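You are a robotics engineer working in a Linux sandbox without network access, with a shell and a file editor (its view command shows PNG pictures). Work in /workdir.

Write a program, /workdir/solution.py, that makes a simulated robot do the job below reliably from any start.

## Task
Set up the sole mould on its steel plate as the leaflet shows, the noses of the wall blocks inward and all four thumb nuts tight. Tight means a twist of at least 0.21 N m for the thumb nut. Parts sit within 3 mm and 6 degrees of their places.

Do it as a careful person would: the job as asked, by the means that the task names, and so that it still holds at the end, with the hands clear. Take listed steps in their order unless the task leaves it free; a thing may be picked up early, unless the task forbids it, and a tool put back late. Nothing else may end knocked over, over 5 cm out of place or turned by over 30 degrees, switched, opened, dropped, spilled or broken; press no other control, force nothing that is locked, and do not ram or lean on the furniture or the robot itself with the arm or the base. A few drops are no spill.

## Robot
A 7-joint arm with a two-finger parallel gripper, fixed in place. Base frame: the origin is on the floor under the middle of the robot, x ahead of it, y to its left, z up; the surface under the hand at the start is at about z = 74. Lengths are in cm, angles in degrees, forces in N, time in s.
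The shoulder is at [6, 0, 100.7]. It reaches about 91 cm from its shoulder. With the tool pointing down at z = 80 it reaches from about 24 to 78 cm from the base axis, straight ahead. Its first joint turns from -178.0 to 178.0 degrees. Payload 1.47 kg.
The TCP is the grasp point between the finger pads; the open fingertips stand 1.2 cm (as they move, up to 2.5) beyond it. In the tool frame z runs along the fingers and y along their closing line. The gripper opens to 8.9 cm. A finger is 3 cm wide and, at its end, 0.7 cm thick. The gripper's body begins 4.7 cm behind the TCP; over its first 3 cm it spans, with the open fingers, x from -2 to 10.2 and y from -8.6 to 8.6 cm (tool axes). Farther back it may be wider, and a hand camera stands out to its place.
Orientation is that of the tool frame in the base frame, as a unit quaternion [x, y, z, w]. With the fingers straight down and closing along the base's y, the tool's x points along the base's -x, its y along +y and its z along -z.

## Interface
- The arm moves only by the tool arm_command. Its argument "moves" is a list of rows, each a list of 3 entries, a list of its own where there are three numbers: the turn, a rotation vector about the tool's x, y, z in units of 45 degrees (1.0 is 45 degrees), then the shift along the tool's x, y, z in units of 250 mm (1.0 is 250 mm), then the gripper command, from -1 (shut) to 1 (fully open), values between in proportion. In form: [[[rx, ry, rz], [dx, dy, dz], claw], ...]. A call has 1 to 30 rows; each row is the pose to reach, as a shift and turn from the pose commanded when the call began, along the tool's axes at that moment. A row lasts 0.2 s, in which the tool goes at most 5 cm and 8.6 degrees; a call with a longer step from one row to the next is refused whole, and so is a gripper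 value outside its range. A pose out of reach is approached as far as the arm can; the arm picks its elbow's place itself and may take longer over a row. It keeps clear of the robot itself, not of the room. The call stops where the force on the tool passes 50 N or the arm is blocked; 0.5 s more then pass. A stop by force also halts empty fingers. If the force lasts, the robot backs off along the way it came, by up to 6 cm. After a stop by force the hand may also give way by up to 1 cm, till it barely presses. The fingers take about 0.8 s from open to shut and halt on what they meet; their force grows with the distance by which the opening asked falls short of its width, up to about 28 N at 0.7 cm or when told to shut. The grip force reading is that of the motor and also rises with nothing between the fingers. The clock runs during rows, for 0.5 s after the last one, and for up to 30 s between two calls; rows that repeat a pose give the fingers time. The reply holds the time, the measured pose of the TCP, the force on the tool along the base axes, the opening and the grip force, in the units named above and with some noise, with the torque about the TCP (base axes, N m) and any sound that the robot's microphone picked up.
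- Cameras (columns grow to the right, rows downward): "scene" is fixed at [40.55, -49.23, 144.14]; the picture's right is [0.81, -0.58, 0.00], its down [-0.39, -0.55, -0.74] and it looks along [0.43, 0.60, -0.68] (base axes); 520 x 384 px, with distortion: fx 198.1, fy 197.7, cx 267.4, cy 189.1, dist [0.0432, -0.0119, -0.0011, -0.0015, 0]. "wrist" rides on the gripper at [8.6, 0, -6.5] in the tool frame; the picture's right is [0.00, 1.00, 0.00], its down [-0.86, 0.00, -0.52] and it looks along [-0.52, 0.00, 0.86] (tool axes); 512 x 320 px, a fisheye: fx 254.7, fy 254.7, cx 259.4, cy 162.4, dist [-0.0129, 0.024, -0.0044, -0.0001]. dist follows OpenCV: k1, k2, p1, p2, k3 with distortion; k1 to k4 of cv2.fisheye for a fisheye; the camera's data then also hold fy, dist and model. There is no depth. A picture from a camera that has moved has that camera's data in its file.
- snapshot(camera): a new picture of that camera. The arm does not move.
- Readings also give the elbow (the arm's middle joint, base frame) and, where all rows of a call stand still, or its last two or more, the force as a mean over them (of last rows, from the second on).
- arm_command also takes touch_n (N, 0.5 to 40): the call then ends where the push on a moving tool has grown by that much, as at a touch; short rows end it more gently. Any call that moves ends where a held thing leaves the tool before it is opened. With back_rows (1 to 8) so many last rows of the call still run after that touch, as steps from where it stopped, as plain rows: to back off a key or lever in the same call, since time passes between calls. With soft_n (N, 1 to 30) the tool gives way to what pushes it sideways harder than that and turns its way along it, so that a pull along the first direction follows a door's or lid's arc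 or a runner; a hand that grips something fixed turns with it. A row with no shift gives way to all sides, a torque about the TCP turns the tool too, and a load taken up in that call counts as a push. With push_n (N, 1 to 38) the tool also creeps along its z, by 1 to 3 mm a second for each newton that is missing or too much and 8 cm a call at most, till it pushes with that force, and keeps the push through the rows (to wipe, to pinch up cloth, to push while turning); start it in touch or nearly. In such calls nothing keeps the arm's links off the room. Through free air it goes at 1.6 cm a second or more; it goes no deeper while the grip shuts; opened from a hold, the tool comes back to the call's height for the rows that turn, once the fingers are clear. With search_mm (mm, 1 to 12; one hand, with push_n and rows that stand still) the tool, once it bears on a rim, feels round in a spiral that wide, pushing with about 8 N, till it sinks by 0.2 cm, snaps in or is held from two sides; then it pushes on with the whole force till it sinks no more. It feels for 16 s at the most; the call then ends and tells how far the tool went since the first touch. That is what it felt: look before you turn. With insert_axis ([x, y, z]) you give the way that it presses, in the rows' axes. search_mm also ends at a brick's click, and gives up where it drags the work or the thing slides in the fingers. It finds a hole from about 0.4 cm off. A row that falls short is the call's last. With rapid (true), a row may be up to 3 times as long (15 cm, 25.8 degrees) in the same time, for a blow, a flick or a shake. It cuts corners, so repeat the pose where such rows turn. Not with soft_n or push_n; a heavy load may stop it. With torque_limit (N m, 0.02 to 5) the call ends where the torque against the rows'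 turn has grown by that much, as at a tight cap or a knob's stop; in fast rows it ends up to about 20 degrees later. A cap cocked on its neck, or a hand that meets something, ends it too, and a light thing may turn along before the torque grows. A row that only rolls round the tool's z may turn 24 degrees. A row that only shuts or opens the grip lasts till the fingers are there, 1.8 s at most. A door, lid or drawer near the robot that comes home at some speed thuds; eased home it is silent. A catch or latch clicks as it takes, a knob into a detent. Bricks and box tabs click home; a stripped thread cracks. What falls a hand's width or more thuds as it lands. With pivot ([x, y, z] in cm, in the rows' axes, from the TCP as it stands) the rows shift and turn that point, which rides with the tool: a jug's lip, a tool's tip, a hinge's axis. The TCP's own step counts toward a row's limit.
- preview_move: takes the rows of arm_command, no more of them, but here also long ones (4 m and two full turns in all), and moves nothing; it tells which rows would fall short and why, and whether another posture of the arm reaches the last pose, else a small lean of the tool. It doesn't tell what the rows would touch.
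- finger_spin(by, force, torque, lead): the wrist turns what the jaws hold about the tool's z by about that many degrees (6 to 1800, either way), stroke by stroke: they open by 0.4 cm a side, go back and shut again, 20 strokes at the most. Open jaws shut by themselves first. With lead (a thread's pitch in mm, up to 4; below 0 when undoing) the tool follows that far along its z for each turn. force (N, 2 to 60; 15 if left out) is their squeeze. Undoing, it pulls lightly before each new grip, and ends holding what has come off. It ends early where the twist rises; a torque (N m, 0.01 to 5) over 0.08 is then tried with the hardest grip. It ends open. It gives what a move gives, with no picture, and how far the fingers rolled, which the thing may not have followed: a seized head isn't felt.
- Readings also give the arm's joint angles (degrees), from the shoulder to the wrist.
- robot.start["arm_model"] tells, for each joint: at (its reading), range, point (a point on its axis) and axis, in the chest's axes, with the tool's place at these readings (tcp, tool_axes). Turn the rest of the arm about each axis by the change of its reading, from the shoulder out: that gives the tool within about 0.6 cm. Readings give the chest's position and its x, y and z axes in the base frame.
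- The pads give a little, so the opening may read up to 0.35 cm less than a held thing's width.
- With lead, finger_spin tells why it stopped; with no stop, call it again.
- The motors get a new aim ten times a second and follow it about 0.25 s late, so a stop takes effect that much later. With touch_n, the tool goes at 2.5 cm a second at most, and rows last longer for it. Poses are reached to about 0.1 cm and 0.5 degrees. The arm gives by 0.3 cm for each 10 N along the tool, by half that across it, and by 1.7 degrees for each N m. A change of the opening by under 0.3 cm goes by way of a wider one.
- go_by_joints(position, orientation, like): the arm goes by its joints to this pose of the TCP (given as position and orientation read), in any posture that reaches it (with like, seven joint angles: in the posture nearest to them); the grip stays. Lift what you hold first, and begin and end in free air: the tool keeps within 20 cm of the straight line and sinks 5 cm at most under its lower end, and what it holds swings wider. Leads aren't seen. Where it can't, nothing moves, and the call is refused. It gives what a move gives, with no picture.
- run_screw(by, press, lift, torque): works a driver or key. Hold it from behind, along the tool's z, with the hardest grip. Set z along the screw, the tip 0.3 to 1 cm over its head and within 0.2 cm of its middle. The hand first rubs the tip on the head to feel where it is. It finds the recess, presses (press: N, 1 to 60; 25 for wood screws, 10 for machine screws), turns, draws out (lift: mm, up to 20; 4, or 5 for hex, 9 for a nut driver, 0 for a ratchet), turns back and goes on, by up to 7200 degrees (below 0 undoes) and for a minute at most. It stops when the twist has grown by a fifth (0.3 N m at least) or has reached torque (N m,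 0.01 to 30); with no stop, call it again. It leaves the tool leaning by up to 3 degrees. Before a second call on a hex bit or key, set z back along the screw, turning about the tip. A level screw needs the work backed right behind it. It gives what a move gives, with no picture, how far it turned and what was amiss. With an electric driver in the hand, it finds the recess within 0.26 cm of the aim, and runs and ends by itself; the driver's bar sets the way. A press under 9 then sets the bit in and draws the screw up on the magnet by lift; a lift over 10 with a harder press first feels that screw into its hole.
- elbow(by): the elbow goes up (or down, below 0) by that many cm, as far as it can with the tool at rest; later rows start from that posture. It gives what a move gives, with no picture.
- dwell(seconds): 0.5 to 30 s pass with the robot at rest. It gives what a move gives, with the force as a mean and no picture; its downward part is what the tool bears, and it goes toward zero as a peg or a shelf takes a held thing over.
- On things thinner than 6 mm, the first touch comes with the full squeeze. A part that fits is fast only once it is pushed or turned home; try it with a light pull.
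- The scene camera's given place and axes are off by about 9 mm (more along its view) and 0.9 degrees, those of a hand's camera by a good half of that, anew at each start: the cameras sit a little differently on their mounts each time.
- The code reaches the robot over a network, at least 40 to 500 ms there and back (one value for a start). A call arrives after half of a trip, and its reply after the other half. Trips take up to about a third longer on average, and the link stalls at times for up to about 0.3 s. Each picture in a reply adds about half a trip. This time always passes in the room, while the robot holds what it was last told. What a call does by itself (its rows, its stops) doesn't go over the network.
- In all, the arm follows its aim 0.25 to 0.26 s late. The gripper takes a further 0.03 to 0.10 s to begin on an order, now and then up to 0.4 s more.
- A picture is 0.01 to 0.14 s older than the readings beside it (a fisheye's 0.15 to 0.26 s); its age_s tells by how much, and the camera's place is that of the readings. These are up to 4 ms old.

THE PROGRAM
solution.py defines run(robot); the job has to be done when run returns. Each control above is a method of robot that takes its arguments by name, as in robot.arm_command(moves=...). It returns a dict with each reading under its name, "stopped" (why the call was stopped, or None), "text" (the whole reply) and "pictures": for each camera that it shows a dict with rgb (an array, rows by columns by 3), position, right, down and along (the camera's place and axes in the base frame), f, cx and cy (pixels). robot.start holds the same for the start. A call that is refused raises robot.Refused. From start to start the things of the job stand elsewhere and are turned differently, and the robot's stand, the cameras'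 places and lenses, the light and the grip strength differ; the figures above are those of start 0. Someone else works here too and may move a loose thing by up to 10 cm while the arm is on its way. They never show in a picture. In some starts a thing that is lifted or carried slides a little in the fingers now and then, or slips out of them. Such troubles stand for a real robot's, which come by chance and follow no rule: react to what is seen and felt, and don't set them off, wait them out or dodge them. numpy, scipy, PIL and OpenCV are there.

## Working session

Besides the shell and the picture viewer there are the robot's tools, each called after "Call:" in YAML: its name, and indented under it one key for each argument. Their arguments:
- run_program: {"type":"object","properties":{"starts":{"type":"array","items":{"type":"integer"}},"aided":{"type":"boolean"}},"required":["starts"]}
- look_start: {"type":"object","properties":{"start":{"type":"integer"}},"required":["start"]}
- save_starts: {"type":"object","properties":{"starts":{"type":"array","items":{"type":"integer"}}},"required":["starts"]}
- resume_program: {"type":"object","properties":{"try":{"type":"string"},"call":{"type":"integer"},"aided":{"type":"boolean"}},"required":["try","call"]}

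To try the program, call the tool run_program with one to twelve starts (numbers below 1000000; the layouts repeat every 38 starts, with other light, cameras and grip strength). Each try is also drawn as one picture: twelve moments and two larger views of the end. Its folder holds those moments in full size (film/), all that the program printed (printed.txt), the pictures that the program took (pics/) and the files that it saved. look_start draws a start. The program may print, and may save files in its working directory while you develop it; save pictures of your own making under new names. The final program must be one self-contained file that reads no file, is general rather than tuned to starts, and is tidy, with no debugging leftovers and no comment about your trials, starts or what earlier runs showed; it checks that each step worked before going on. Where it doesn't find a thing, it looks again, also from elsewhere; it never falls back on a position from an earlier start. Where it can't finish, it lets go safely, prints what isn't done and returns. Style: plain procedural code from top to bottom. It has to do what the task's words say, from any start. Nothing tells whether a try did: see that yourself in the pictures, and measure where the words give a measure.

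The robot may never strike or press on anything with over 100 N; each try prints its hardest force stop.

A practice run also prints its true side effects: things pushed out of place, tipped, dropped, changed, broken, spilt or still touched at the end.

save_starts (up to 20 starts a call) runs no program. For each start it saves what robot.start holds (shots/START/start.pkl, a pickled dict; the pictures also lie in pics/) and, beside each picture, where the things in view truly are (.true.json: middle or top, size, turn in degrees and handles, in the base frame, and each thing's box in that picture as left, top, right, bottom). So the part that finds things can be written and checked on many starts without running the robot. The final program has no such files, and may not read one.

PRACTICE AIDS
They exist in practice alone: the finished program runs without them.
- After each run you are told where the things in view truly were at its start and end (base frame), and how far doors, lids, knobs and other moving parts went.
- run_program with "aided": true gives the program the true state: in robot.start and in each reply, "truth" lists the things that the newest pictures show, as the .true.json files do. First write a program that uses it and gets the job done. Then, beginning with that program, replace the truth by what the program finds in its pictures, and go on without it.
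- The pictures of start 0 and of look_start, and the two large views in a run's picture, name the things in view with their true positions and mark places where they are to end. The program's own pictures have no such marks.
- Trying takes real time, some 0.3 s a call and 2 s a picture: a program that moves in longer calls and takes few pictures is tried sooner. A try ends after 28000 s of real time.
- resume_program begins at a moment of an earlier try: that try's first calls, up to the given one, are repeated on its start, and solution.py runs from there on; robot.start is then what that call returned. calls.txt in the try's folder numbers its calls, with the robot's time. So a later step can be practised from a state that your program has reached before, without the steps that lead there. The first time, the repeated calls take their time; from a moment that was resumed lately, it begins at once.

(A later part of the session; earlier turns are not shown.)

```bash
cd /workdir && cat src/3_*.py
```

```text
# ---------------------------------------------------------------- seeing

CAMERA_IN_TOOL = pose(8.63, 0, -6.49, 90) @ twist([0, 0, 0, -31.12, 0, 0])
LOOK_ALIKE_TURNS = [(0, 0, 180), (0, 0, 90), (0, 0, -90), (180, 0, 0)]


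def tip_length(gap):
    """How far the fingertips stand beyond the TCP at this opening."""
    return np.sqrt(5.5 ** 2 - (gap / 2 - 0.9) ** 2) - 2.97


def hand_boxes(gap):
    """Fingers, knuckles, body and camera as boxes: lowest and highest x, |y| and z in the tool frame."""
    inner, tip = gap / 2, tip_length(gap)
    return np.array([[(-1.5, inner, tip - 4), (1.5, inner + 0.85, tip)],
                     [(-1.5, inner, tip - 4), (1.5, inner + 1.25, tip - 1.4)],
                     [(-2, inner, tip - 6), (2, inner + 2.2, tip - 3.7)],
                     [(-1.7, inner + 1, tip - 6), (1.7, inner + 4.5, tip - 4.6)],
                     [(-3, 0, -25), (3, 8.6, -4.7)],
                     [(0, 0, -14), (11, 3.5, -4.7)]])


def sample(image, x, y):
    rows = len(x)
    if rows == 0:
        return np.zeros(x.shape + image.shape[2:])
    values = cv2.remap(image, np.float32(x).reshape(rows, -1), np.float32(y).reshape(rows, -1), cv2.INTER_LINEAR)
    return values.reshape(x.shape + image.shape[2:])


def project(view, points):
    lens = view['lens']
    local = apply(inv(view['camera']), points)
    radius = np.hypot(local[..., 0], local[..., 1]) + 1e-9
    angle = np.arctan2(radius, local[..., 2])
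    scale = angle * np.polyval([*lens['dist'][::-1], 1], np.minimum(angle, 1.5) ** 2) / radius
    return np.stack([lens['cx'] + lens['f'] * scale * local[..., 0],
                     lens['cy'] + lens['fy'] * scale * local[..., 1]], -1)


def sight_lines(lens, pixels):
    """Unit vectors, in the camera's axes, through these pixels."""
    plane = (pixels - [lens['cx'], lens['cy']]) / [lens['f'], lens['fy']]
    radius = angle = norm(plane, axis=1) + 1e-9
    for _ in range(8):
        angle = radius / np.polyval([*lens['dist'][::-1], 1], angle ** 2)
    return np.c_[plane * (np.sin(angle) / radius)[:, None], np.cos(angle)]


def make_view(picture, gap, mount):
    """A picture of the hand camera, balanced to grey, with its poses and a mask of what the fingers leave clear."""
    given = np.eye(4)
    axes = np.array([picture['right'], picture['down'], picture['along']]).T
    given[:3, :3], given[:3, 3] = Rotation.from_matrix(axes).as_matrix(), picture['position']
    image = picture['rgb'].astype(np.float32)
    greyish = image[(image.min(2) > 0.75 * image.max(2)) & (image.min(2) > 60)]
    if len(greyish) > 1000:
        image *= 150 / np.median(greyish, axis=0)
    view = dict(given=given, camera=given @ mount, tool=given @ inv(CAMERA_IN_TOOL), lens=picture, image=image)
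    clear = np.zeros(image.shape[:2], np.uint8)
    cv2.circle(clear, (round(picture['cx']), round(picture['cy'])), round(1.07 * picture['f']), 1, -1)
    for side in (1, -1):
        for low, high in hand_boxes(gap)[:4]:
            corners = apply(view['tool'], corners_of(low, high) * [1, side, 1])
            cv2.fillConvexPoly(clear, cv2.convexHull(np.int32(project(view, corners))), 0)
    view['clear'] = cv2.erode(clear, np.ones((7, 7)), borderValue=0).astype(np.float32)
    return view


def facing_edges(shape, eye, chosen):
    """Which of the chosen edge points face this place (or these places), given in the shape's frame."""
    sort, toward = shape['sort'][chosen], eye[..., None, :] - shape['points'][chosen]
    facing = (toward[..., :2] * shape['outward'][chosen]).sum(-1)
    facing_before = (toward[..., :2] * shape['outward_before'][chosen]).sum(-1)
    broad = 255 * shape['wall'][chosen] * facing / (toward ** 2).sum(-1) > 3.5
    near_side = np.isin(sort, (TOP, ON_TOP)) == (toward[..., 2] > 0)
    return np.select([sort == UPRIGHT, sort >= ON_TOP, near_side],
                     [facing * facing_before < 0, near_side, (facing <= 0) | broad], facing > 0)


def visible_edges(shape, eye):
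    """The edge points that face this place and are not hidden by the shape itself."""
    chosen = np.flatnonzero(facing_edges(shape, eye, slice(None)))
    if eye[2] < shape['height'] + 3:
        return chosen
    points = shape['points'][chosen]
    toward = eye - points
    shares = np.outer((shape['height'] - points[:, 2]) / toward[:, 2], np.linspace(0, 1, int(10 * shape['height'])))
    rays = points[:, None] + toward[:, None] * shares[..., None]
    cells = (rays[..., :2] + shape['extent']) / RELIEF_CELL
    return chosen[(sample(shape['relief'], cells[..., 0], cells[..., 1]) < rays[..., 2] + 0.05).all(1)]


def seek_edges(view, points, along, reach):
    """For each point the nearest strong edge within reach pixels: its pixel, its normal and its contrast."""
    pixels = project(view, points)
    tangent = project(view, points + 0.01 * along) - pixels
    tangent /= norm(tangent, axis=1, keepdims=True) + 1e-12
    normal = tangent[:, ::-1] * [1, -1]
    offsets = np.arange(-reach - 1, reach + 1.01, 0.25)
    grid = (pixels[:, None, None] + normal[:, None, None] * offsets[:, None, None]
            + tangent[:, None, None] * np.array([-1.2, -0.4, 0.4, 1.2])[:, None])
    profile = sample(view['image'], grid[..., 0], grid[..., 1]).mean(2)
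    slope, offsets = norm(profile[:, 6:] - profile[:, :-6], axis=2), offsets[3:-3]
    middle = slope[:, 1:-1]
    merit = ((middle >= slope[:, :-2]) & (middle > slope[:, 2:])) * np.sqrt(middle)
    best = (merit * np.exp(-0.5 * (offsets[1:-1] / reach) ** 2)).argmax(1) + 1
    before, peak, after = (slope[np.arange(len(best)), best + k] for k in (-1, 0, 1))
    found = (merit.max(1) > 0) & (peak > 9)
    shift = offsets[best] + 0.125 * (before - after) / np.minimum(before - 2 * peak + after, -1e-6)
    return pixels + normal * (shift * found)[:, None], normal, peak * found


def fit(views, shape, start, slack, pivot=None, reaches=(4, 3, 2, 1.5), top_only=False):
    """Move a shape till its edges lie on those in the views; gives its pose and the share of edge points that do.

    slack tells how far it may shift and turn in the axes of pivot, reaches how far off an edge is sought in each round.
    """
    pivot = start if pivot is None else pivot
    units = np.diag(slack)[np.flatnonzero(slack)]

    def moved(values):
        return pivot @ twist(values @ units) @ inv(pivot) @ start

    def misses(values):
        placed = moved(values)
        return np.concatenate([((project(view, apply(placed, points)) - pixels) * normal).sum(1)
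                               for view, points, pixels, normal, _ in matches])

    values = np.zeros(len(units))
    for reach in reaches:
        placed, matches = moved(values), []
        for view in views:
            chosen = visible_edges(shape, apply(inv(placed), view['camera'][:3, 3]))
            chosen = chosen[np.isin(shape['sort'][chosen], (TOP, ON_TOP)) | (not top_only)]
            chosen = chosen[sample(view['clear'], *project(view, apply(placed, shape['points'][chosen])).T) > 0.5]
            if len(chosen) > 0:
                points, along = shape['points'][chosen], shape['along'][chosen] @ placed[:3, :3].T
                matches.append((view, points, *seek_edges(view, apply(placed, points), along, reach)))
        if sum(len(match[1]) for match in matches) < 20:
            return start, 0.0
        contrast = np.concatenate([match[4] for match in matches])
        miss = misses(values)
        slopes = np.array([misses(values + 1e-3 * unit) - miss for unit in np.eye(len(units))]).T / 1e-3
        step = np.zeros(len(units))
        for spread in reach * np.array([1, 0.6, 0.35, 0.35, 0.35, 0.35, 0.35, 0.35]):
            weight = np.minimum(contrast / 40, 1) / (1 + ((miss + slopes @ step) / spread) ** 2) ** 2
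            step = -np.linalg.solve(slopes.T @ (slopes * weight[:, None]) + np.eye(len(units)),
                                    slopes.T @ (weight * miss) + values)
        values += step
    return moved(values), np.mean((contrast > 0) & (np.abs(misses(values)) < 0.9))


def from_above(views, frame, half, cell):
    """The xy plane of frame, out to half, as the views show it, and a mask of where they do."""
    x, y = np.meshgrid(*(np.arange(-h, h + cell / 2, cell) for h in half))
    points = apply(frame, np.stack([x, y, 0 * x], -1))
    image, best = np.full(x.shape + (3,), 150, np.float32), np.zeros(x.shape)
    for view in views:
        u, v = np.moveaxis(project(view, points), -1, 0)
        toward = view['camera'][:3, 3] - points
        merit = (sample(view['clear'], u, v) > 0.5) * toward[..., 2] / norm(toward, axis=2) ** 3
        merit[toward[..., 2] < 0.45 * norm(toward, axis=2)] = 0
        image[merit > best] = sample(view['image'], u, v)[merit > best]
        best = np.maximum(best, merit)
    return image, best > 0


def ramp(values, low, high):
    return np.clip((values - low) / (high - low), 0, 1).astype(np.float32)


def likeness(image, kind, cell):
    """How much each pixel of a picture from above looks like the top of this kind, from 0 to 1."""
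    hue, saturation, value = cv2.split(cv2.cvtColor(image, cv2.COLOR_RGB2HSV))
    if 'hue' in kind:
        tolerance = 14 if kind['hue'] < 90 else 35
        tinted = ramp(np.abs(wrap(hue - kind['hue'])), 1.5 * tolerance, 0.7 * tolerance) * ramp(saturation, 0.15, 0.35)
        return np.maximum(tinted, 0.9 * ramp(value, 180, 205) * ramp(saturation, 0.5, 0.4)) if kind['period'] == 0 else tinted
    grey = ramp(saturation, 0.45, 0.3)
    if kind['shade'] == 'dark':
        return grey * ramp(value, 115, 90)
    if kind['shade'] == 'steel':
        return grey * ramp(value, 45, 65)
    around = cv2.medianBlur(np.uint8(np.clip(value * 0.7, 1, 255)), 2 * int(4.5 / cell) + 1) / 0.7
    return grey * ramp(value / around, 1.04, 1.16)


def correlate(image, points, weights, yaw, cell):
    """At each pixel, the weighted mean of the image over these points, turned by yaw and moved there."""
    cells = np.round(points @ pose(yaw=yaw)[:2, :2].T / cell).astype(int)
    half = np.abs(cells).max(0)
    kernel = np.zeros(2 * half[::-1] + 1, np.float32)
    np.add.at(kernel, tuple((cells + half).T[::-1]), weights / len(points))
    return cv2.filter2D(image, -1, kernel, borderType=cv2.BORDER_CONSTANT)


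def best_places(score_at, yaws, frame, half, cell, apart, count):
    """The highest peaks of score_at(yaw), at least apart from each other, as (pose, score)."""
    best, best_yaw = score_at(yaws[0]), yaws[0]
    for yaw in yaws[1:]:
        score = score_at(yaw)
        best, best_yaw = np.maximum(best, score), np.where(score > best, yaw, best_yaw)
    best_yaw = np.broadcast_to(best_yaw, best.shape)
    places = []
    for _ in range(count):
        row, column = np.unravel_index(best.argmax(), best.shape)
        places.append((frame @ pose(column * cell - half[0], row * cell - half[1], 0, best_yaw[row, column]),
                       best[row, column]))
        cv2.circle(best, (int(column), int(row)), int(apart / cell), -1.0, -1)
    return places


def find_plate(view, yaws):
    """The plate's pose by its dark ribs and white labels, and how well they match."""
    frame, half, cell = pose(*view['camera'][:2, 3], BENCH_Z + PLATE_THICKNESS + 0.3), (45, 45), 0.25
    image, seen = from_above([view], frame, half, cell)
    grey = np.log(cv2.GaussianBlur(image.mean(2), (0, 0), 0.6) + 10)
    seen = cv2.erode(np.uint8(seen), np.ones((9, 9)))
    dark = ramp(cv2.morphologyEx(grey, cv2.MORPH_BLACKHAT, np.ones((9, 9))), 0.1, 0.5) * seen
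    light = ramp(cv2.morphologyEx(grey, cv2.MORPH_TOPHAT, np.ones((13, 13))), 0.1, 0.4) * seen
    dark, light = (cv2.GaussianBlur(layer, (0, 0), 0.8) for layer in (dark, light))
    ribs, labels, bare = (solid([(outline, 0, 1) for outline in outlines])['face']
                          for outlines in (RIBS, LABELS, [box(-12, 12, 1.5, 4), box(-12, 12, -4, -1.5)]))

    def score_at(yaw):
        return (correlate(dark, ribs, 1, yaw, cell) - correlate(dark + light, bare, 1, yaw, cell)
                + 0.4 * correlate(light, labels, 1, yaw, cell))

    placed, score = best_places(score_at, yaws, frame, half, cell, 10, 1)[0]
    return pose(z=-0.3) @ placed, score


def edge_directions(image, known, blur):
    """The doubled direction of the picture's gradient as two layers, of length about 1 on an edge."""
    smooth = cv2.GaussianBlur(image, (0, 0), 0.7)
    across, down = cv2.Sobel(smooth, -1, 1, 0) / 8, cv2.Sobel(smooth, -1, 0, 1) / 8
    direction = ((across + 1j * down) ** 2).sum(2) / ((across ** 2 + down ** 2).sum(2) + 40) * known
    return [cv2.GaussianBlur(np.float32(part), (0, 0), blur) for part in (direction.real, direction.imag)]


def guess_upright(views, kind, frame, half, count):
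    """Poses and scores at which a kind's top shows best, standing on the xy plane of frame within half of its origin."""
    shape = kind['shape']
    cell = np.clip(max(shape['radius'] / 22, max(half) / 150), 0.12, 0.25)
    wider = np.add(half, shape['radius'] + 0.5)
    image, seen = from_above(views, frame @ pose(z=shape['height']), wider, cell)
    like = likeness(image, kind, cell) * seen
    real, imaginary = edge_directions(image, cv2.erode(np.uint8(seen), np.ones((7, 7))), 0.6)
    rim = np.isin(shape['sort'], (TOP, ON_TOP))
    rim_points, rim_direction = shape['points'][rim, :2], (shape['outward'][rim] @ [1, 1j]) ** 2
    x, y = np.meshgrid(*(np.arange(-h, h + cell / 2, cell) for h in wider))
    allowed = np.float32((np.abs(x) <= half[0]) & (np.abs(y) <= half[1]))

    def score_at(yaw):
        weights = rim_direction * np.exp(2j * np.radians(yaw))
        edges = (correlate(real, rim_points, weights.real, yaw, cell)
                 + correlate(imaginary, rim_points, weights.imag, yaw, cell))
        return edges * correlate(like, shape['face'], 1, yaw, cell) * allowed

    yaws = np.arange(0, max(kind['period'], 1), min(8, np.degrees(2.5 * cell / shape['radius'])))
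    return best_places(score_at, yaws, frame, wider, cell, max(2.5, 0.35 * shape['radius']), count)


def find_upright(views, name, frame, half, count):
    """Parts of this name that stand on the xy plane of frame within half of its origin."""
    kind, found = KINDS[name], []
    for guess, score in guess_upright(views, kind, frame, half, count):
        if score > 0.35:
            fits = [fit(views, kind['shape'], guess @ pose(yaw=yaw), [1, 1, 0, 0, 0, 10 * bool(kind['period'])])
                    for yaw in ((0, 90, 180, 270) if 'block' in name else (0,))]
            placed, support = max(fits, key=lambda result: result[1])
            found.append(dict(name=name, pose=placed, support=support, score=score, failed=[]))
    return found


def match_poses(views, layers, shape, poses):
    """For many poses at once, how well the shape's edges and colour agree with the views."""
    chosen = np.arange(0, len(shape['points']), len(shape['points']) // 90 | 1)
    inside = np.pad(shape['face'][::len(shape['face']) // 20], ((0, 0), (0, 1)), constant_values=0.6 * shape['height'])
    turns, shifts = poses[:, :3, :3].transpose(0, 2, 1), poses[:, None, :3, 3]
    points, along = shape['points'][chosen] @ turns + shifts, shape['along'][chosen] @ turns
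    edges, edge_count, colour, colour_count = np.zeros((4, len(poses)))
    for view, layer in zip(views, layers):
        pixels = project(view, points)
        tangent = (project(view, points + 0.02 * along) - pixels) @ [1, 1j]
        tangent = (tangent / (np.abs(tangent) + 1e-9)) ** 2
        found = sample(layer, pixels[..., 0], pixels[..., 1])
        shows = found[..., 3] * facing_edges(shape, ((view['camera'][:3, 3] - shifts) @ poses[:, :3, :3])[:, 0], chosen)
        edges -= (shows * (found[..., 0] * tangent.real + found[..., 1] * tangent.imag)).sum(1)
        edge_count += shows.sum(1)
        found = sample(layer, *np.moveaxis(project(view, inside @ turns + shifts), -1, 0))
        colour += (found[..., 2] * found[..., 3]).sum(1)
        colour_count += found[..., 3].sum(1)
    return (0.15 + edges / (edge_count + 15)) * colour / (colour_count + 5)


def jittered(poses, shape, count, shift, swing, random):
    """Count copies of each pose; all but the first are shifted at random, and swung so that their ends move by about swing."""
    middle = np.array([0, 0, shape['height'] / 2])
    x, y, z = np.maximum(np.abs(shape['points'] - middle).max(0), shape['radius'] / 2)
    changes = np.tile(np.eye(4), (len(poses) * count, 1, 1))
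    turns = random.normal(0, swing, (len(changes), 3)) / [max(y, z), max(x, z), max(x, y)]
    changes[:, :3, :3] = Rotation.from_rotvec(turns).as_matrix()
    changes[:, :3, 3] = middle - changes[:, :3, :3] @ middle + random.normal(0, shift, (len(changes), 3))
    changes[::count] = np.eye(4)
    return np.repeat(poses, count, 0) @ changes


def outside_of(parts, points):
    """Which of these points lie in none of the parts."""
    outside = np.ones(len(points), bool)
    for part in parts:
        shape, local = SHAPES[part['name']], apply(inv(part['pose']), points)
        top = sample(shape['relief'], *((local[:, :2] + shape['extent']) / RELIEF_CELL).T)
        outside &= (top == 0) | (local[:, 2] < -0.3) | (local[:, 2] > top + 0.3)
    return outside


def evidence(view, kind, others, tall, blur):
    """A view as layers: edge directions, likeness to a kind (halved on known things of its colour), and what is clear."""
    like = likeness(view['image'], kind, 0.11)
    covered = np.zeros_like(like)
    for pixel in project(view, tall).astype(int).tolist():
        cv2.circle(covered, pixel, 7, 1, -1)
    like *= 1 - covered / 2
    for other in others:
        shape, covered = SHAPES[other['name']], np.zeros_like(like)
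        for z in np.linspace(0, shape['height'], 6):
            outline = apply(other['pose'], np.pad(shape['outline'], ((0, 0), (0, 1)), constant_values=z))
            cv2.fillPoly(covered, [np.int32(project(view, outline))], 1)
        if (like * covered).sum() > 0.3 * covered.sum():
            like *= 1 - covered / 2
    edges = edge_directions(view['image'], view['clear'], blur)
    return np.dstack([*edges, cv2.GaussianBlur(like, (0, 0), blur), view['clear']])


def find_anyhow(views, name, spot, half, others, tall):
    """The part of this name, if any, that lies in whatever way near a spot on the bench and is none of the others."""
    kind, shape, random = KINDS[name], SHAPES[name], np.random.default_rng()
    middle = np.array([0, 0, shape['height'] / 2])
    coarse, fine = ([evidence(view, kind, others, tall, blur) for view in views] for blur in (3, 1.2))

    def merits(poses, layers):
        return match_poses(views, layers, shape, poses) * outside_of(others, poses[:, :3, :3] @ middle + poses[:, :3, 3])

    seeds = np.array([guess for view in views for z in (0, 1.6, 3.2, 4.8)
                      for guess, _ in guess_upright([view], kind, pose(*spot) @ pose(z=z), half, 2 + 2 * len(kind['places']))])
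    starts = []
    for count, shift, swing in [(30, 0.4, 0.7), (150, min(1, shape['radius'] / 4), 2.4)]:
        poses = jittered(seeds, shape, count, shift, swing, random)
        for layers, keep, spreads in [(coarse, 80, (0.6, 0.5, 0.4, 0.3)), (fine, 30, (0.2, 0.12, 0.07))]:
            poses = poses[np.argsort(-merits(poses, layers))[:keep]]
            for spread in spreads:
                trials = jittered(poses, shape, 30, 0.7 * spread, spread, random)
                poses = trials[30 * np.arange(len(poses)) + merits(trials, layers).reshape(-1, 30).argmax(1)]
        poses = poses[np.argsort(-merits(poses, fine))]
        starts += [*poses[:3], *(poses[0] @ turned_about(middle, turn) for turn in LOOK_ALIKE_TURNS)]
    fits = [fit(views, shape, start, [0.5, 0.5, 0.5, 10, 10, 10 * bool(kind['period'])]) for start in starts]
    poses, support = (np.array(column) for column in zip(*fits))
    scores = merits(poses, fine)
    best = int(np.argmax(scores * support))
    print('   ANYHOW', name, untwist(poses[best]).round(1), 'tilt', round(tilt_of(poses[best])), round(scores[best], 2), round(support[best], 2), best)  #D
    if scores[best] < 0.3 or support[best] < 0.45:
        return []
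    part = dict(name=name, pose=poses[best], support=support[best], score=scores[best], failed=[])
    return [turned_over(part) if poses[best, 2, 2] < 0 and name not in ONE_SIDED else part]


def match_features(views):
    """For each two views, their given camera poses and the sight lines to the features that both show."""
    sift = cv2.SIFT_create(900, contrastThreshold=0.02)
    features = []
    for view in views:
        grey = cv2.cvtColor(view['lens']['rgb'], cv2.COLOR_RGB2GRAY)
        grey, clear = (cv2.resize(layer, None, fx=2, fy=2, interpolation=cv2.INTER_CUBIC)
                       for layer in (grey, np.uint8(view['clear'])))
        points, descriptors = sift.detectAndCompute(grey, clear)
        if len(points) > 20:
            pixels = np.array([point.pt for point in points]) / 2 - 0.375
            features.append((view['given'], sight_lines(view['lens'], pixels), descriptors))
    pairs = []
    for i, (given_a, lines_a, descriptors_a) in enumerate(features):
        for given_b, lines_b, descriptors_b in features[:i]:
            good = [best for best, second in cv2.BFMatcher().knnMatch(descriptors_a, descriptors_b, k=2)
                    if best.distance < 0.65 * second.distance]
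            if len(good) >= 5 and norm((given_a - given_b)[:3, 3]) > 4:
                pairs.append((given_a, lines_a[[match.queryIdx for match in good]],
                              given_b, lines_b[[match.trainIdx for match in good]]))
    return pairs


def calibrate_mount(pairs):
    """How the camera truly sits on the hand: so that the sight lines to features seen twice meet."""
    def misses(six):
        pixels = [np.asarray(six) * 0.5]
        for given_a, lines_a, given_b, lines_b in pairs:
            a, b = given_a @ twist(six), given_b @ twist(six)
            base = (b - a)[:3, 3]
            normal_a, normal_b = np.cross(base, lines_a @ a[:3, :3].T), np.cross(base, lines_b @ b[:3, :3].T)
            pixels.append(255 * (normal_a * (lines_b @ b[:3, :3].T)).sum(1)
                          / np.sqrt((normal_a ** 2 + normal_b ** 2).sum(1) + 1e-9))
        return np.concatenate(pixels)

    six = np.zeros(6)
    for spread in (4, 1.5, 0.4):
        six = least_squares(misses, six, loss='cauchy', f_scale=spread, xtol=1e-4).x
    return twist(six)


def triangulate(pairs, mount):
    """The places of the features whose sight lines meet."""
    places = []
    for given_a, lines_a, given_b, lines_b in pairs:
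        a, b = given_a @ mount, given_b @ mount
        lines_a, lines_b, base = lines_a @ a[:3, :3].T, lines_b @ b[:3, :3].T, (b - a)[:3, 3]
        normal = np.cross(lines_a, lines_b)
        sine = norm(normal, axis=1) + 1e-9
        depth = (np.cross(base, lines_b) * normal).sum(1) / sine ** 2
        good = (np.abs(normal @ base) < 0.1 * sine) & (sine > 0.12) & (depth > 10)
        places.append((a[:3, 3] + lines_a * depth[:, None])[good])
    return np.vstack(places)


def leaflet_points(features, frame):
    """Points all over the leaning leaflet, from the printed features that stand high behind the plate."""
    local = apply(inv(frame), features)
    high = np.unique(np.round(local[(local[:, 2] > 2) & (local[:, 1] > 12) & (np.abs(local[:, 0]) < 35)], 0), axis=0)
    high = high[KDTree(high).query_ball_point(high, 4, return_length=True) >= 5] if len(high) else high
    if len(high) < 20:
        return np.zeros((0, 3))
    plane = least_squares(lambda p: p[0] + high[:, ::2] @ p[1:] - high[:, 1], [np.median(high[:, 1]), 0, 0], loss='cauchy')
    x = high[np.abs(plane.fun) < 1, 0]
    grid = np.mgrid[x.min() - 3:x.max() + 3.5:1.0, 0:27:1.0].reshape(2, -1).T
    return apply(frame, np.c_[grid[:, 0], plane.x[0] + grid @ plane.x[1:], grid[:, 1]])


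def bin_points(views, frame):
    """Points that look red in all views that show them: the bin."""
    grid = apply(frame, np.mgrid[-70:70:1.5, -10:50:1.5, 3.5:13:1.5].reshape(3, -1).T)
    seen, red = np.zeros((2, len(grid)))
    for view in views:
        u, v = project(view, grid).T
        clear = sample(view['clear'], u, v) > 0.5
        seen += clear
        red += clear * sample(likeness(view['image'], KINDS['red wall block'], 1), u, v)
    return grid[(seen >= 2) & (red > 0.75 * seen)]
```

```bash
cd /workdir && cat src/4_*.py src/5_*.py
```

```text
# ---------------------------------------------------------------- moving

SHOULDER = np.array([6.0, 0.0, 100.7])
UPPER_ARM, FOREARM = 29.77, 35.12
FULL_GAP = 8.9
LEAST_SPAN = 15.5
EASY_SPAN = 62.5
FULL_SPAN = 64.5
STRAIGHT_ELBOW = 18
CLEAR_HEIGHT = BENCH_Z + 16
DOWN = twist([0, 0, 0, 0, 180, 0])


def note(job, reply):
    job['reading'] = reply
    job['tool'] = np.eye(4)
    job['tool'][:3, :3], job['tool'][:3, 3] = Rotation.from_quat(reply['orientation']).as_matrix(), reply['position']
    if job['held'] is not None and (reply['finger_gap'] < 0.8 or 'left the tool' in (reply['stopped'] or '')):
        raise Slipped
    return reply


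def look(job):
    picture = job['robot'].snapshot(camera='wrist')['pictures']['wrist']
    view = make_view(picture, job['reading']['finger_gap'], job['mount'])
    job['tool'] = view['tool']
    return view


def azimuth(point):
    return np.degrees(np.arctan2(point[1], point[0] - SHOULDER[0]))


def radius_of(point):
    return norm(point[:2] - SHOULDER[:2])


def to_polar(tool):
    """A tool pose as radius and azimuth about the shoulder, height, roll (about that of the last joint) and lean."""
    level = pose(yaw=-azimuth(tool[:3, 3])) @ tool
    axis = np.cross([0, 0, -1], level[:3, 2])
    lean = axis * tilt_of(tool) / max(norm(axis), 1e-9)
    roll = -yaw_of(twist([0, 0, 0, *-lean]) @ level)
    return np.array([radius_of(tool[:3, 3]), azimuth(tool[:3, 3]), tool[2, 3], roll, lean[0], lean[1]])


def from_polar(polar):
    radius, bearing, z, roll, lean_x, lean_y = polar
    return pose(*SHOULDER[:2], 0, bearing) @ twist([radius, 0, z, lean_x, lean_y, 0]) @ pose(yaw=180 - roll) @ DOWN


def wrist_of(tool):
    """Where the wrist is, from the shoulder, at this tool pose."""
    flange = apply(tool, [0, 0, -24.7]) - SHOULDER
    across = flange - (flange @ tool[:3, 2]) * tool[:3, 2]
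    return flange - 7.6 * across / norm(across)


def span(tool):
    """How far the arm must stretch for this tool pose; the straight arm spans 64.9."""
    return norm(wrist_of(tool))


def wrist_bend(tool):
    """About how far the wrist is bent down at this tool pose; near 0 it would flip over."""
    wrist = wrist_of(tool)
    inner = np.arccos(np.clip((wrist @ wrist + FOREARM ** 2 - UPPER_ARM ** 2) / (2 * norm(wrist) * FOREARM), -1, 1))
    lean = np.arcsin(tool[:2, 2] @ wrist[:2] / norm(wrist[:2]))
    return 77.25 + np.degrees(np.arcsin(wrist[2] / norm(wrist)) - inner - lean)


def leaned_into_reach(tool, point, limit):
    """The tool pose, leaned outward about this point as little as lets the arm span it."""
    axis = pose(yaw=azimuth(point))[:3, 1]
    for angle in np.arange(0, 45, 0.25):
        leaned = turned_about(point, -angle * axis) @ tool
        if span(leaned) <= limit:
            break
    return leaned


def raised(tool, height):
    """The tool pose that much higher, drawn toward the shoulder where the arm would not span it."""
    tool = pose(z=height) @ tool
    while span(tool) > FULL_SPAN:
        tool[:3, 3] -= 0.1 * pose(yaw=azimuth(tool[:3, 3]))[:3, 0]
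    return tool


def clearance(tool, gap, points):
    """The least distance of the hand from these points (below 0 where one is inside it)."""
    local = apply(inv(tool), points)
    local[:, 1] = np.abs(local[:, 1])
    least = 10.0
    for low, high in hand_boxes(gap):
        beyond = np.maximum(low - local, local - high)
        least = (norm(np.maximum(beyond, 0), axis=1) + np.minimum(beyond.max(1), 0)).min(initial=least)
    return least


def command(job, poses, **options):
    """Run through these tool poses in one call."""
    steps = [untwist(inv(job['tool']) @ tool) for tool in poses]
    claw = 2 * job['opening'] / FULL_GAP - 1
    moves = [[(step[3:] / 45).tolist(), (step[:3] / 25).tolist(), float(claw)] for step in steps]
    return note(job, job['robot'].arm_command(moves=moves, **options))


def straight(job, goal, step=2.0, **options):
    """A short move along a line."""
    start, change = job['tool'], untwist(inv(job['tool']) @ goal)
    count = int(min(28, max(1, np.ceil(norm(change[:3]) / step), np.ceil(norm(change[3:]) / 6))))
    return command(job, [start @ twist(change * k / count) for k in [*range(1, count + 1), count]], **options)


def empty_hand_lift(tool):
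    """How much an empty hand at this pose must rise to pass over everything."""
    return max(0, CLEAR_HEIGHT - tool[2, 3])


def travel(job, goal, lift):
    """A move round the shoulder, raised by lift(pose), that keeps the last joint within its range."""
    for _ in range(6):
        start, end = to_polar(job['tool']), to_polar(goal)
        joint = job['reading']['joint angles'][6]
        start[3] = joint + wrap(start[3] - joint)
        for count in range(1, 200):
            shares = np.r_[0, np.cumsum(np.minimum(np.minimum(np.arange(1, count + 1), np.arange(count, 0, -1)), 3))]
            path = [from_polar(start + (end - start) * share / shares[-1]) for share in shares[1:]]
            path = [job['tool']] + [raised(tool, lift(tool)) for tool in path]
            steps = np.array([untwist(inv(a) @ b) for a, b in zip(path, path[1:])])
            if norm(steps[:, :3], axis=1).max() < 4.5 and norm(steps[:, 3:], axis=1).max() < 8:
                break
        if command(job, (path[1:] + path[-1:])[:22])['stopped']:
            return False
        if count < 22:
            return True
    return False


def untwine(job):
    """In free air, bring an arm whose elbow has wandered sideways or past straight back into its plain posture."""
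    joints, polar = job['reading']['joint angles'], to_polar(job['tool'])
    if abs(joints[2]) > 20 or joints[3] < STRAIGHT_ELBOW or abs(joints[4]) > 80:
        plain = [polar[1], joints[1], 0, max(joints[3], 2 * STRAIGHT_ELBOW), 0, wrist_bend(job['tool']), polar[3]]
        try:
            note(job, job['robot'].go_by_joints(position=job['tool'][:3, 3].tolist(), like=np.array(plain).tolist(),
                                                orientation=Rotation.from_matrix(job['tool'][:3, :3]).as_quat().tolist()))
        except job['robot'].Refused:
            note(job, job['robot'].elbow(by=12))
        print('   untwine', np.round(joints), np.round(plain), np.round(job['reading']['joint angles']), DEV['n'])  #D


def settle(job, goal, tolerance=0.06):
    """Take up what is left of the way to a nearby goal; tells whether the tool is about there."""
    for attempt in range(4):
        left = untwist(inv(job['tool']) @ goal)
        if attempt == 3 or norm(left[:3]) < tolerance and norm(left[3:]) < 7 * tolerance:
            return norm(left[:3]) < 0.4 and norm(left[3:]) < 2
        straight(job, goal)


def go(job, goal, lift=empty_hand_lift):
    """Rise by lift(pose), cross over short of the bench's back, and come down to the goal."""
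    for extra in (0, 5):
        if lift(job['tool']) + extra > 0.5:
            straight(job, raised(job['tool'], lift(job['tool']) + extra), step=3)
        if job['reading']['joint angles'][3] < STRAIGHT_ELBOW:
            untwine(job)
        start, end = to_polar(job['tool']), to_polar(raised(goal, lift(goal) + extra))
        corners = [[job['inner'], *polar[1:]] for polar in (start, end)
                   if polar[0] > job['inner'] + 3 and abs(start[1] - end[1]) > 12]
        if all(travel(job, from_polar(polar), lift) for polar in corners + [end]):
            if job['held'] is None:
                untwine(job)
            if lift(goal) + extra > 0.05:
                straight(job, goal)
            return
    raise GiveUp('the way of the arm is blocked')


def set_opening(job, opening):
    job['opening'] = opening
    return command(job, [job['tool']] * 2)


def view_pose(job, target, distance, roll, lean):
    """A tool pose, leaned outward as near to lean as suits the arm, from which the camera has the target in its middle."""
    tools = []
    for angle in sorted(range(-10, 70), key=lambda angle: abs(angle - lean)):
        tool = from_polar([radius_of(target), azimuth(target), 0, roll, 0, -angle])
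        tools.append(pose(*target - apply(tool @ CAMERA_IN_TOOL, [0, 0, distance])) @ tool)
    return min(tools, key=lambda tool: max(0, span(tool) - EASY_SPAN, LEAST_SPAN + 5 - span(tool), 18 - wrist_bend(tool),
                                           5 * (2 - clearance(tool, FULL_GAP, job['tall']))))


# ---------------------------------------------------------------- finding the plate and the parts

def bench_frame(job):
    """A frame on the bench under the plate's middle, with x along the plate and y away from the robot."""
    plate = job['plate']
    flip = 0 if plate[:2, 1] @ (plate[:3, 3] - SHOULDER)[:2] > 0 else 180
    return plate @ pose(z=-PLATE_THICKNESS, yaw=flip)


def beside_plate(job, points):
    """How far these points are from the plate, seen from above."""
    return norm(np.maximum(np.abs(apply(inv(job['plate']), points)[..., :2]) - PLATE_HALF, 0), axis=-1)


def distance_to(part, point):
    """How far a point lies outside the part's outline, seen from above (below 0 inside)."""
    outline = np.float32(apply(part['pose'], np.pad(SHAPES[part['name']]['outline'], ((0, 0), (0, 1))))[:, :2])
    return -cv2.pointPolygonTest(outline, point[:2].tolist(), True)


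def look_at(job, target, distance, roll=0, lean=31):
    job['opening'] = FULL_GAP
    go(job, view_pose(job, target, distance, roll, lean))
    return look(job)


def survey(job, shift=0):
    """Pictures of the whole bench; with a shift, from other places."""
    frame = bench_frame(job)
    return [look_at(job, apply(frame, [x + shift, y, 0]), 35, 4 * shift) for x, y in SURVEY_SPOTS]


def locate_plate(job):
    """Find the plate, calibrate the camera's mount on all that is seen, and measure the plate; gives views and features."""
    for bearing in (12, 40, -20, 70, -50):
        views = [look_at(job, apply(pose(*SHOULDER[:2], 0, bearing), [52, 0, BENCH_Z]), 42)]
        job['plate'], score = find_plate(views[0], np.arange(0, 360, 4))
        print('PLATE', untwist(job['plate']).round(1), score)  #D
        if score < 0.3:
            continue
        close = [look_at(job, job['plate'][:3, 3], distance, roll, lean) for roll, lean, distance in
                 [(0, 31, 26), (-60, 0, 28), (-130, 0, 26), (-90, 25, 30), (0, 0, 24), (90, 25, 30), (130, 0, 26), (60, 0, 28)]]
        job['plate'], score = find_plate(close[0], yaw_of(job['plate']) + np.arange(-8, 8.1))
        if score < 0.4:
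            continue
        views += close + survey(job)
        pairs = match_features(views)
        job['mount'] = calibrate_mount(pairs)
        for view in views:
            view['camera'] = view['given'] @ job['mount']
        rough, _ = find_plate(close[0], yaw_of(job['plate']) + np.arange(-4, 4.1, 0.5))
        fits = [fit(close, PLATE, rough @ pose(yaw=yaw), [1, 1, 0.5, 0, 0, 3], reaches=(4, 3, 2, 1.5, 1.5))
                for yaw in (0, 180)]
        job['plate'], support = max(fits, key=lambda result: result[1])
        print('PLATE', untwist(job['plate']).round(2), score, [round(f[1], 2) for f in fits], untwist(job['mount']).round(2))  #D
        if support > 0.55:
            return views, triangulate(pairs, job['mount'])
    raise GiveUp('the mould plate was not found')


def merit_of(part):
    return part['score'] * part['support']


def find_on_bench(job, views, name, frame, half, count):
    """Well-fitting parts of this name that stand upright beside the plate."""
    found = [part for z in KINDS[name].get('lies_at', [0])
             for part in find_upright(views, name, frame @ pose(z=z), half, count)]
    if len(views) < 5: print('   FIND', name, [(f['pose'][:3, 3].round(1).tolist(), round(float(f['score']), 2), round(float(f['support']), 2)) for f in found])  #D
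    return [part for part in found if part['score'] > 0.38 and part['support'] > 0.55
            and radius_of(part['pose'][:3, 3]) < 95 and beside_plate(job, part['pose'][:3, 3]) > 0.5]


def list_loose_parts(job, views):
    """List what still lies on the bench: the best matches that do not overlap."""
    wanted = {name: sum(step[0] == name for step in job['to do']) for name in KINDS}
    found = [part for name, count in wanted.items() if count
             for part in find_on_bench(job, views, name, bench_frame(job), (64, 40), count + 3)]
    job['loose'] = []
    for part in sorted(found, key=merit_of, reverse=True):
        if wanted[part['name']] and all(distance_to(other, part['pose'][:3, 3]) > 1 for other in job['loose']):
            job['loose'].append(part)
            wanted[part['name']] -= 1
    print('LOOSE', [(p['name'][:5], round(float(p['score']), 2), round(float(p['support']), 2)) for p in job['loose']], 'MISSING', {k: v for k, v in wanted.items() if v})  #D


def known_things(job):
    """The loose and the fitted parts, and the wooden rests on which the covers lay."""
    return job['loose'] + job['placed'] + job['rests']


def map_bench(job):
    """Find the plate and the parts, the tall things to keep clear of, and the ground on which parts may be set down."""
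    views, features = locate_plate(job)
    list_loose_parts(job, views)
    frame = bench_frame(job)
    corners = apply(frame, corners_of([*-PLATE_HALF, 0], [*PLATE_HALF, 0]))
    bodies = np.vstack([corners] + [body_points(part) for part in job['loose']])
    tall = np.vstack([leaflet_points(features, frame), bin_points(views, frame)])
    job['tall'] = tall[KDTree(bodies[:, :2]).query(tall[:, :2])[0] > 2.5]
    job['rests'] = [dict(name='cover rest', pose=part['pose'] @ pose(z=-1)) for part in job['loose']
                    if part['pose'][2, 3] > frame[2, 3] + 0.5]
    job['ground'] = cv2.convexHull(np.float32(bodies[:, :2]))
    job['inner'] = radius_of(frame[:3, 3]) + 9


def find_near(job, name, point, half, distance, sides, enough):
    """The part of this name, if any, within half of a point, seen from these sides or till it shows well enough upright."""
    spot, views = np.r_[point[:2], bench_frame(job)[2, 3]], []
    for roll, lean in sides:
        views.append(look_at(job, point, distance, roll, lean))
        found = [new for new in find_on_bench(job, views, name, pose(*spot), (half, half), 4)
                 if all(distance_to(other, new['pose'][:3, 3]) > 0.5 for other in job['loose'] + job['placed'])]
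        if any(new['support'] > enough for new in found):
            break
    else:
        for tumbled in find_anyhow(views, name, spot, (half, half), known_things(job), job['tall']):
            if all(new['support'] + 0.1 < tumbled['support'] for new in found):
                return tumbled
    return max(found, key=merit_of, default=None)


def find_again(job, part):
    """Look for a part round where it was, then closely at how it lies; one that is not there is struck from the list."""
    name = part['name']
    job['loose'] = [other for other in job['loose'] if other is not part]
    point = np.r_[part['pose'][:2, 3], bench_frame(job)[2, 3]]
    new = find_near(job, name, point, 16, 28, [(0, 31), (70, 10), (-70, 10)], 0.75)
    new = new and find_near(job, name, middle_of(new), 3, 19 + SHAPES[name]['radius'] / 2, [(-110, 0), (0, 0), (110, 0)], 1)
    if new:
        print('   FOUND', name, middle_of(new).round(1), 'tilt', round(np.degrees(np.arccos(new['pose'][2, 2].clip(-1, 1)))), round(new['support'], 2), DEV['n'], true_offset(name, new['pose']))  #D
        job['loose'].append(dict(new, failed=part['failed'] if norm(middle_of(new) - middle_of(part)) < 1 else []))


def is_missing(job, name):
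    return sum(part['name'] == name for part in job['loose']) < sum(step[0] == name for step in job['to do'])


def search_bench(job, name, shift):
    """Survey the whole bench anew for a missing part, however it lies."""
    views = survey(job, shift)
    list_loose_parts(job, views)
    if is_missing(job, name):
        found = []
        for x, y in [(0, 0), *SURVEY_SPOTS]:
            spot = apply(bench_frame(job), [x, y, 0])
            nearest = sorted(views, key=lambda view: norm(apply(view['camera'], [0, 0, 35]) - spot))[:3]
            found += find_anyhow(nearest, name, spot, (18, 18), known_things(job), job['tall'])
        found = [part for part in found if cv2.pointPolygonTest(job['ground'], part['pose'][:2, 3].tolist(), True) > -10]
        for part in sorted(found, key=merit_of, reverse=True)[:3]:
            if is_missing(job, name):
                find_again(job, part)
```

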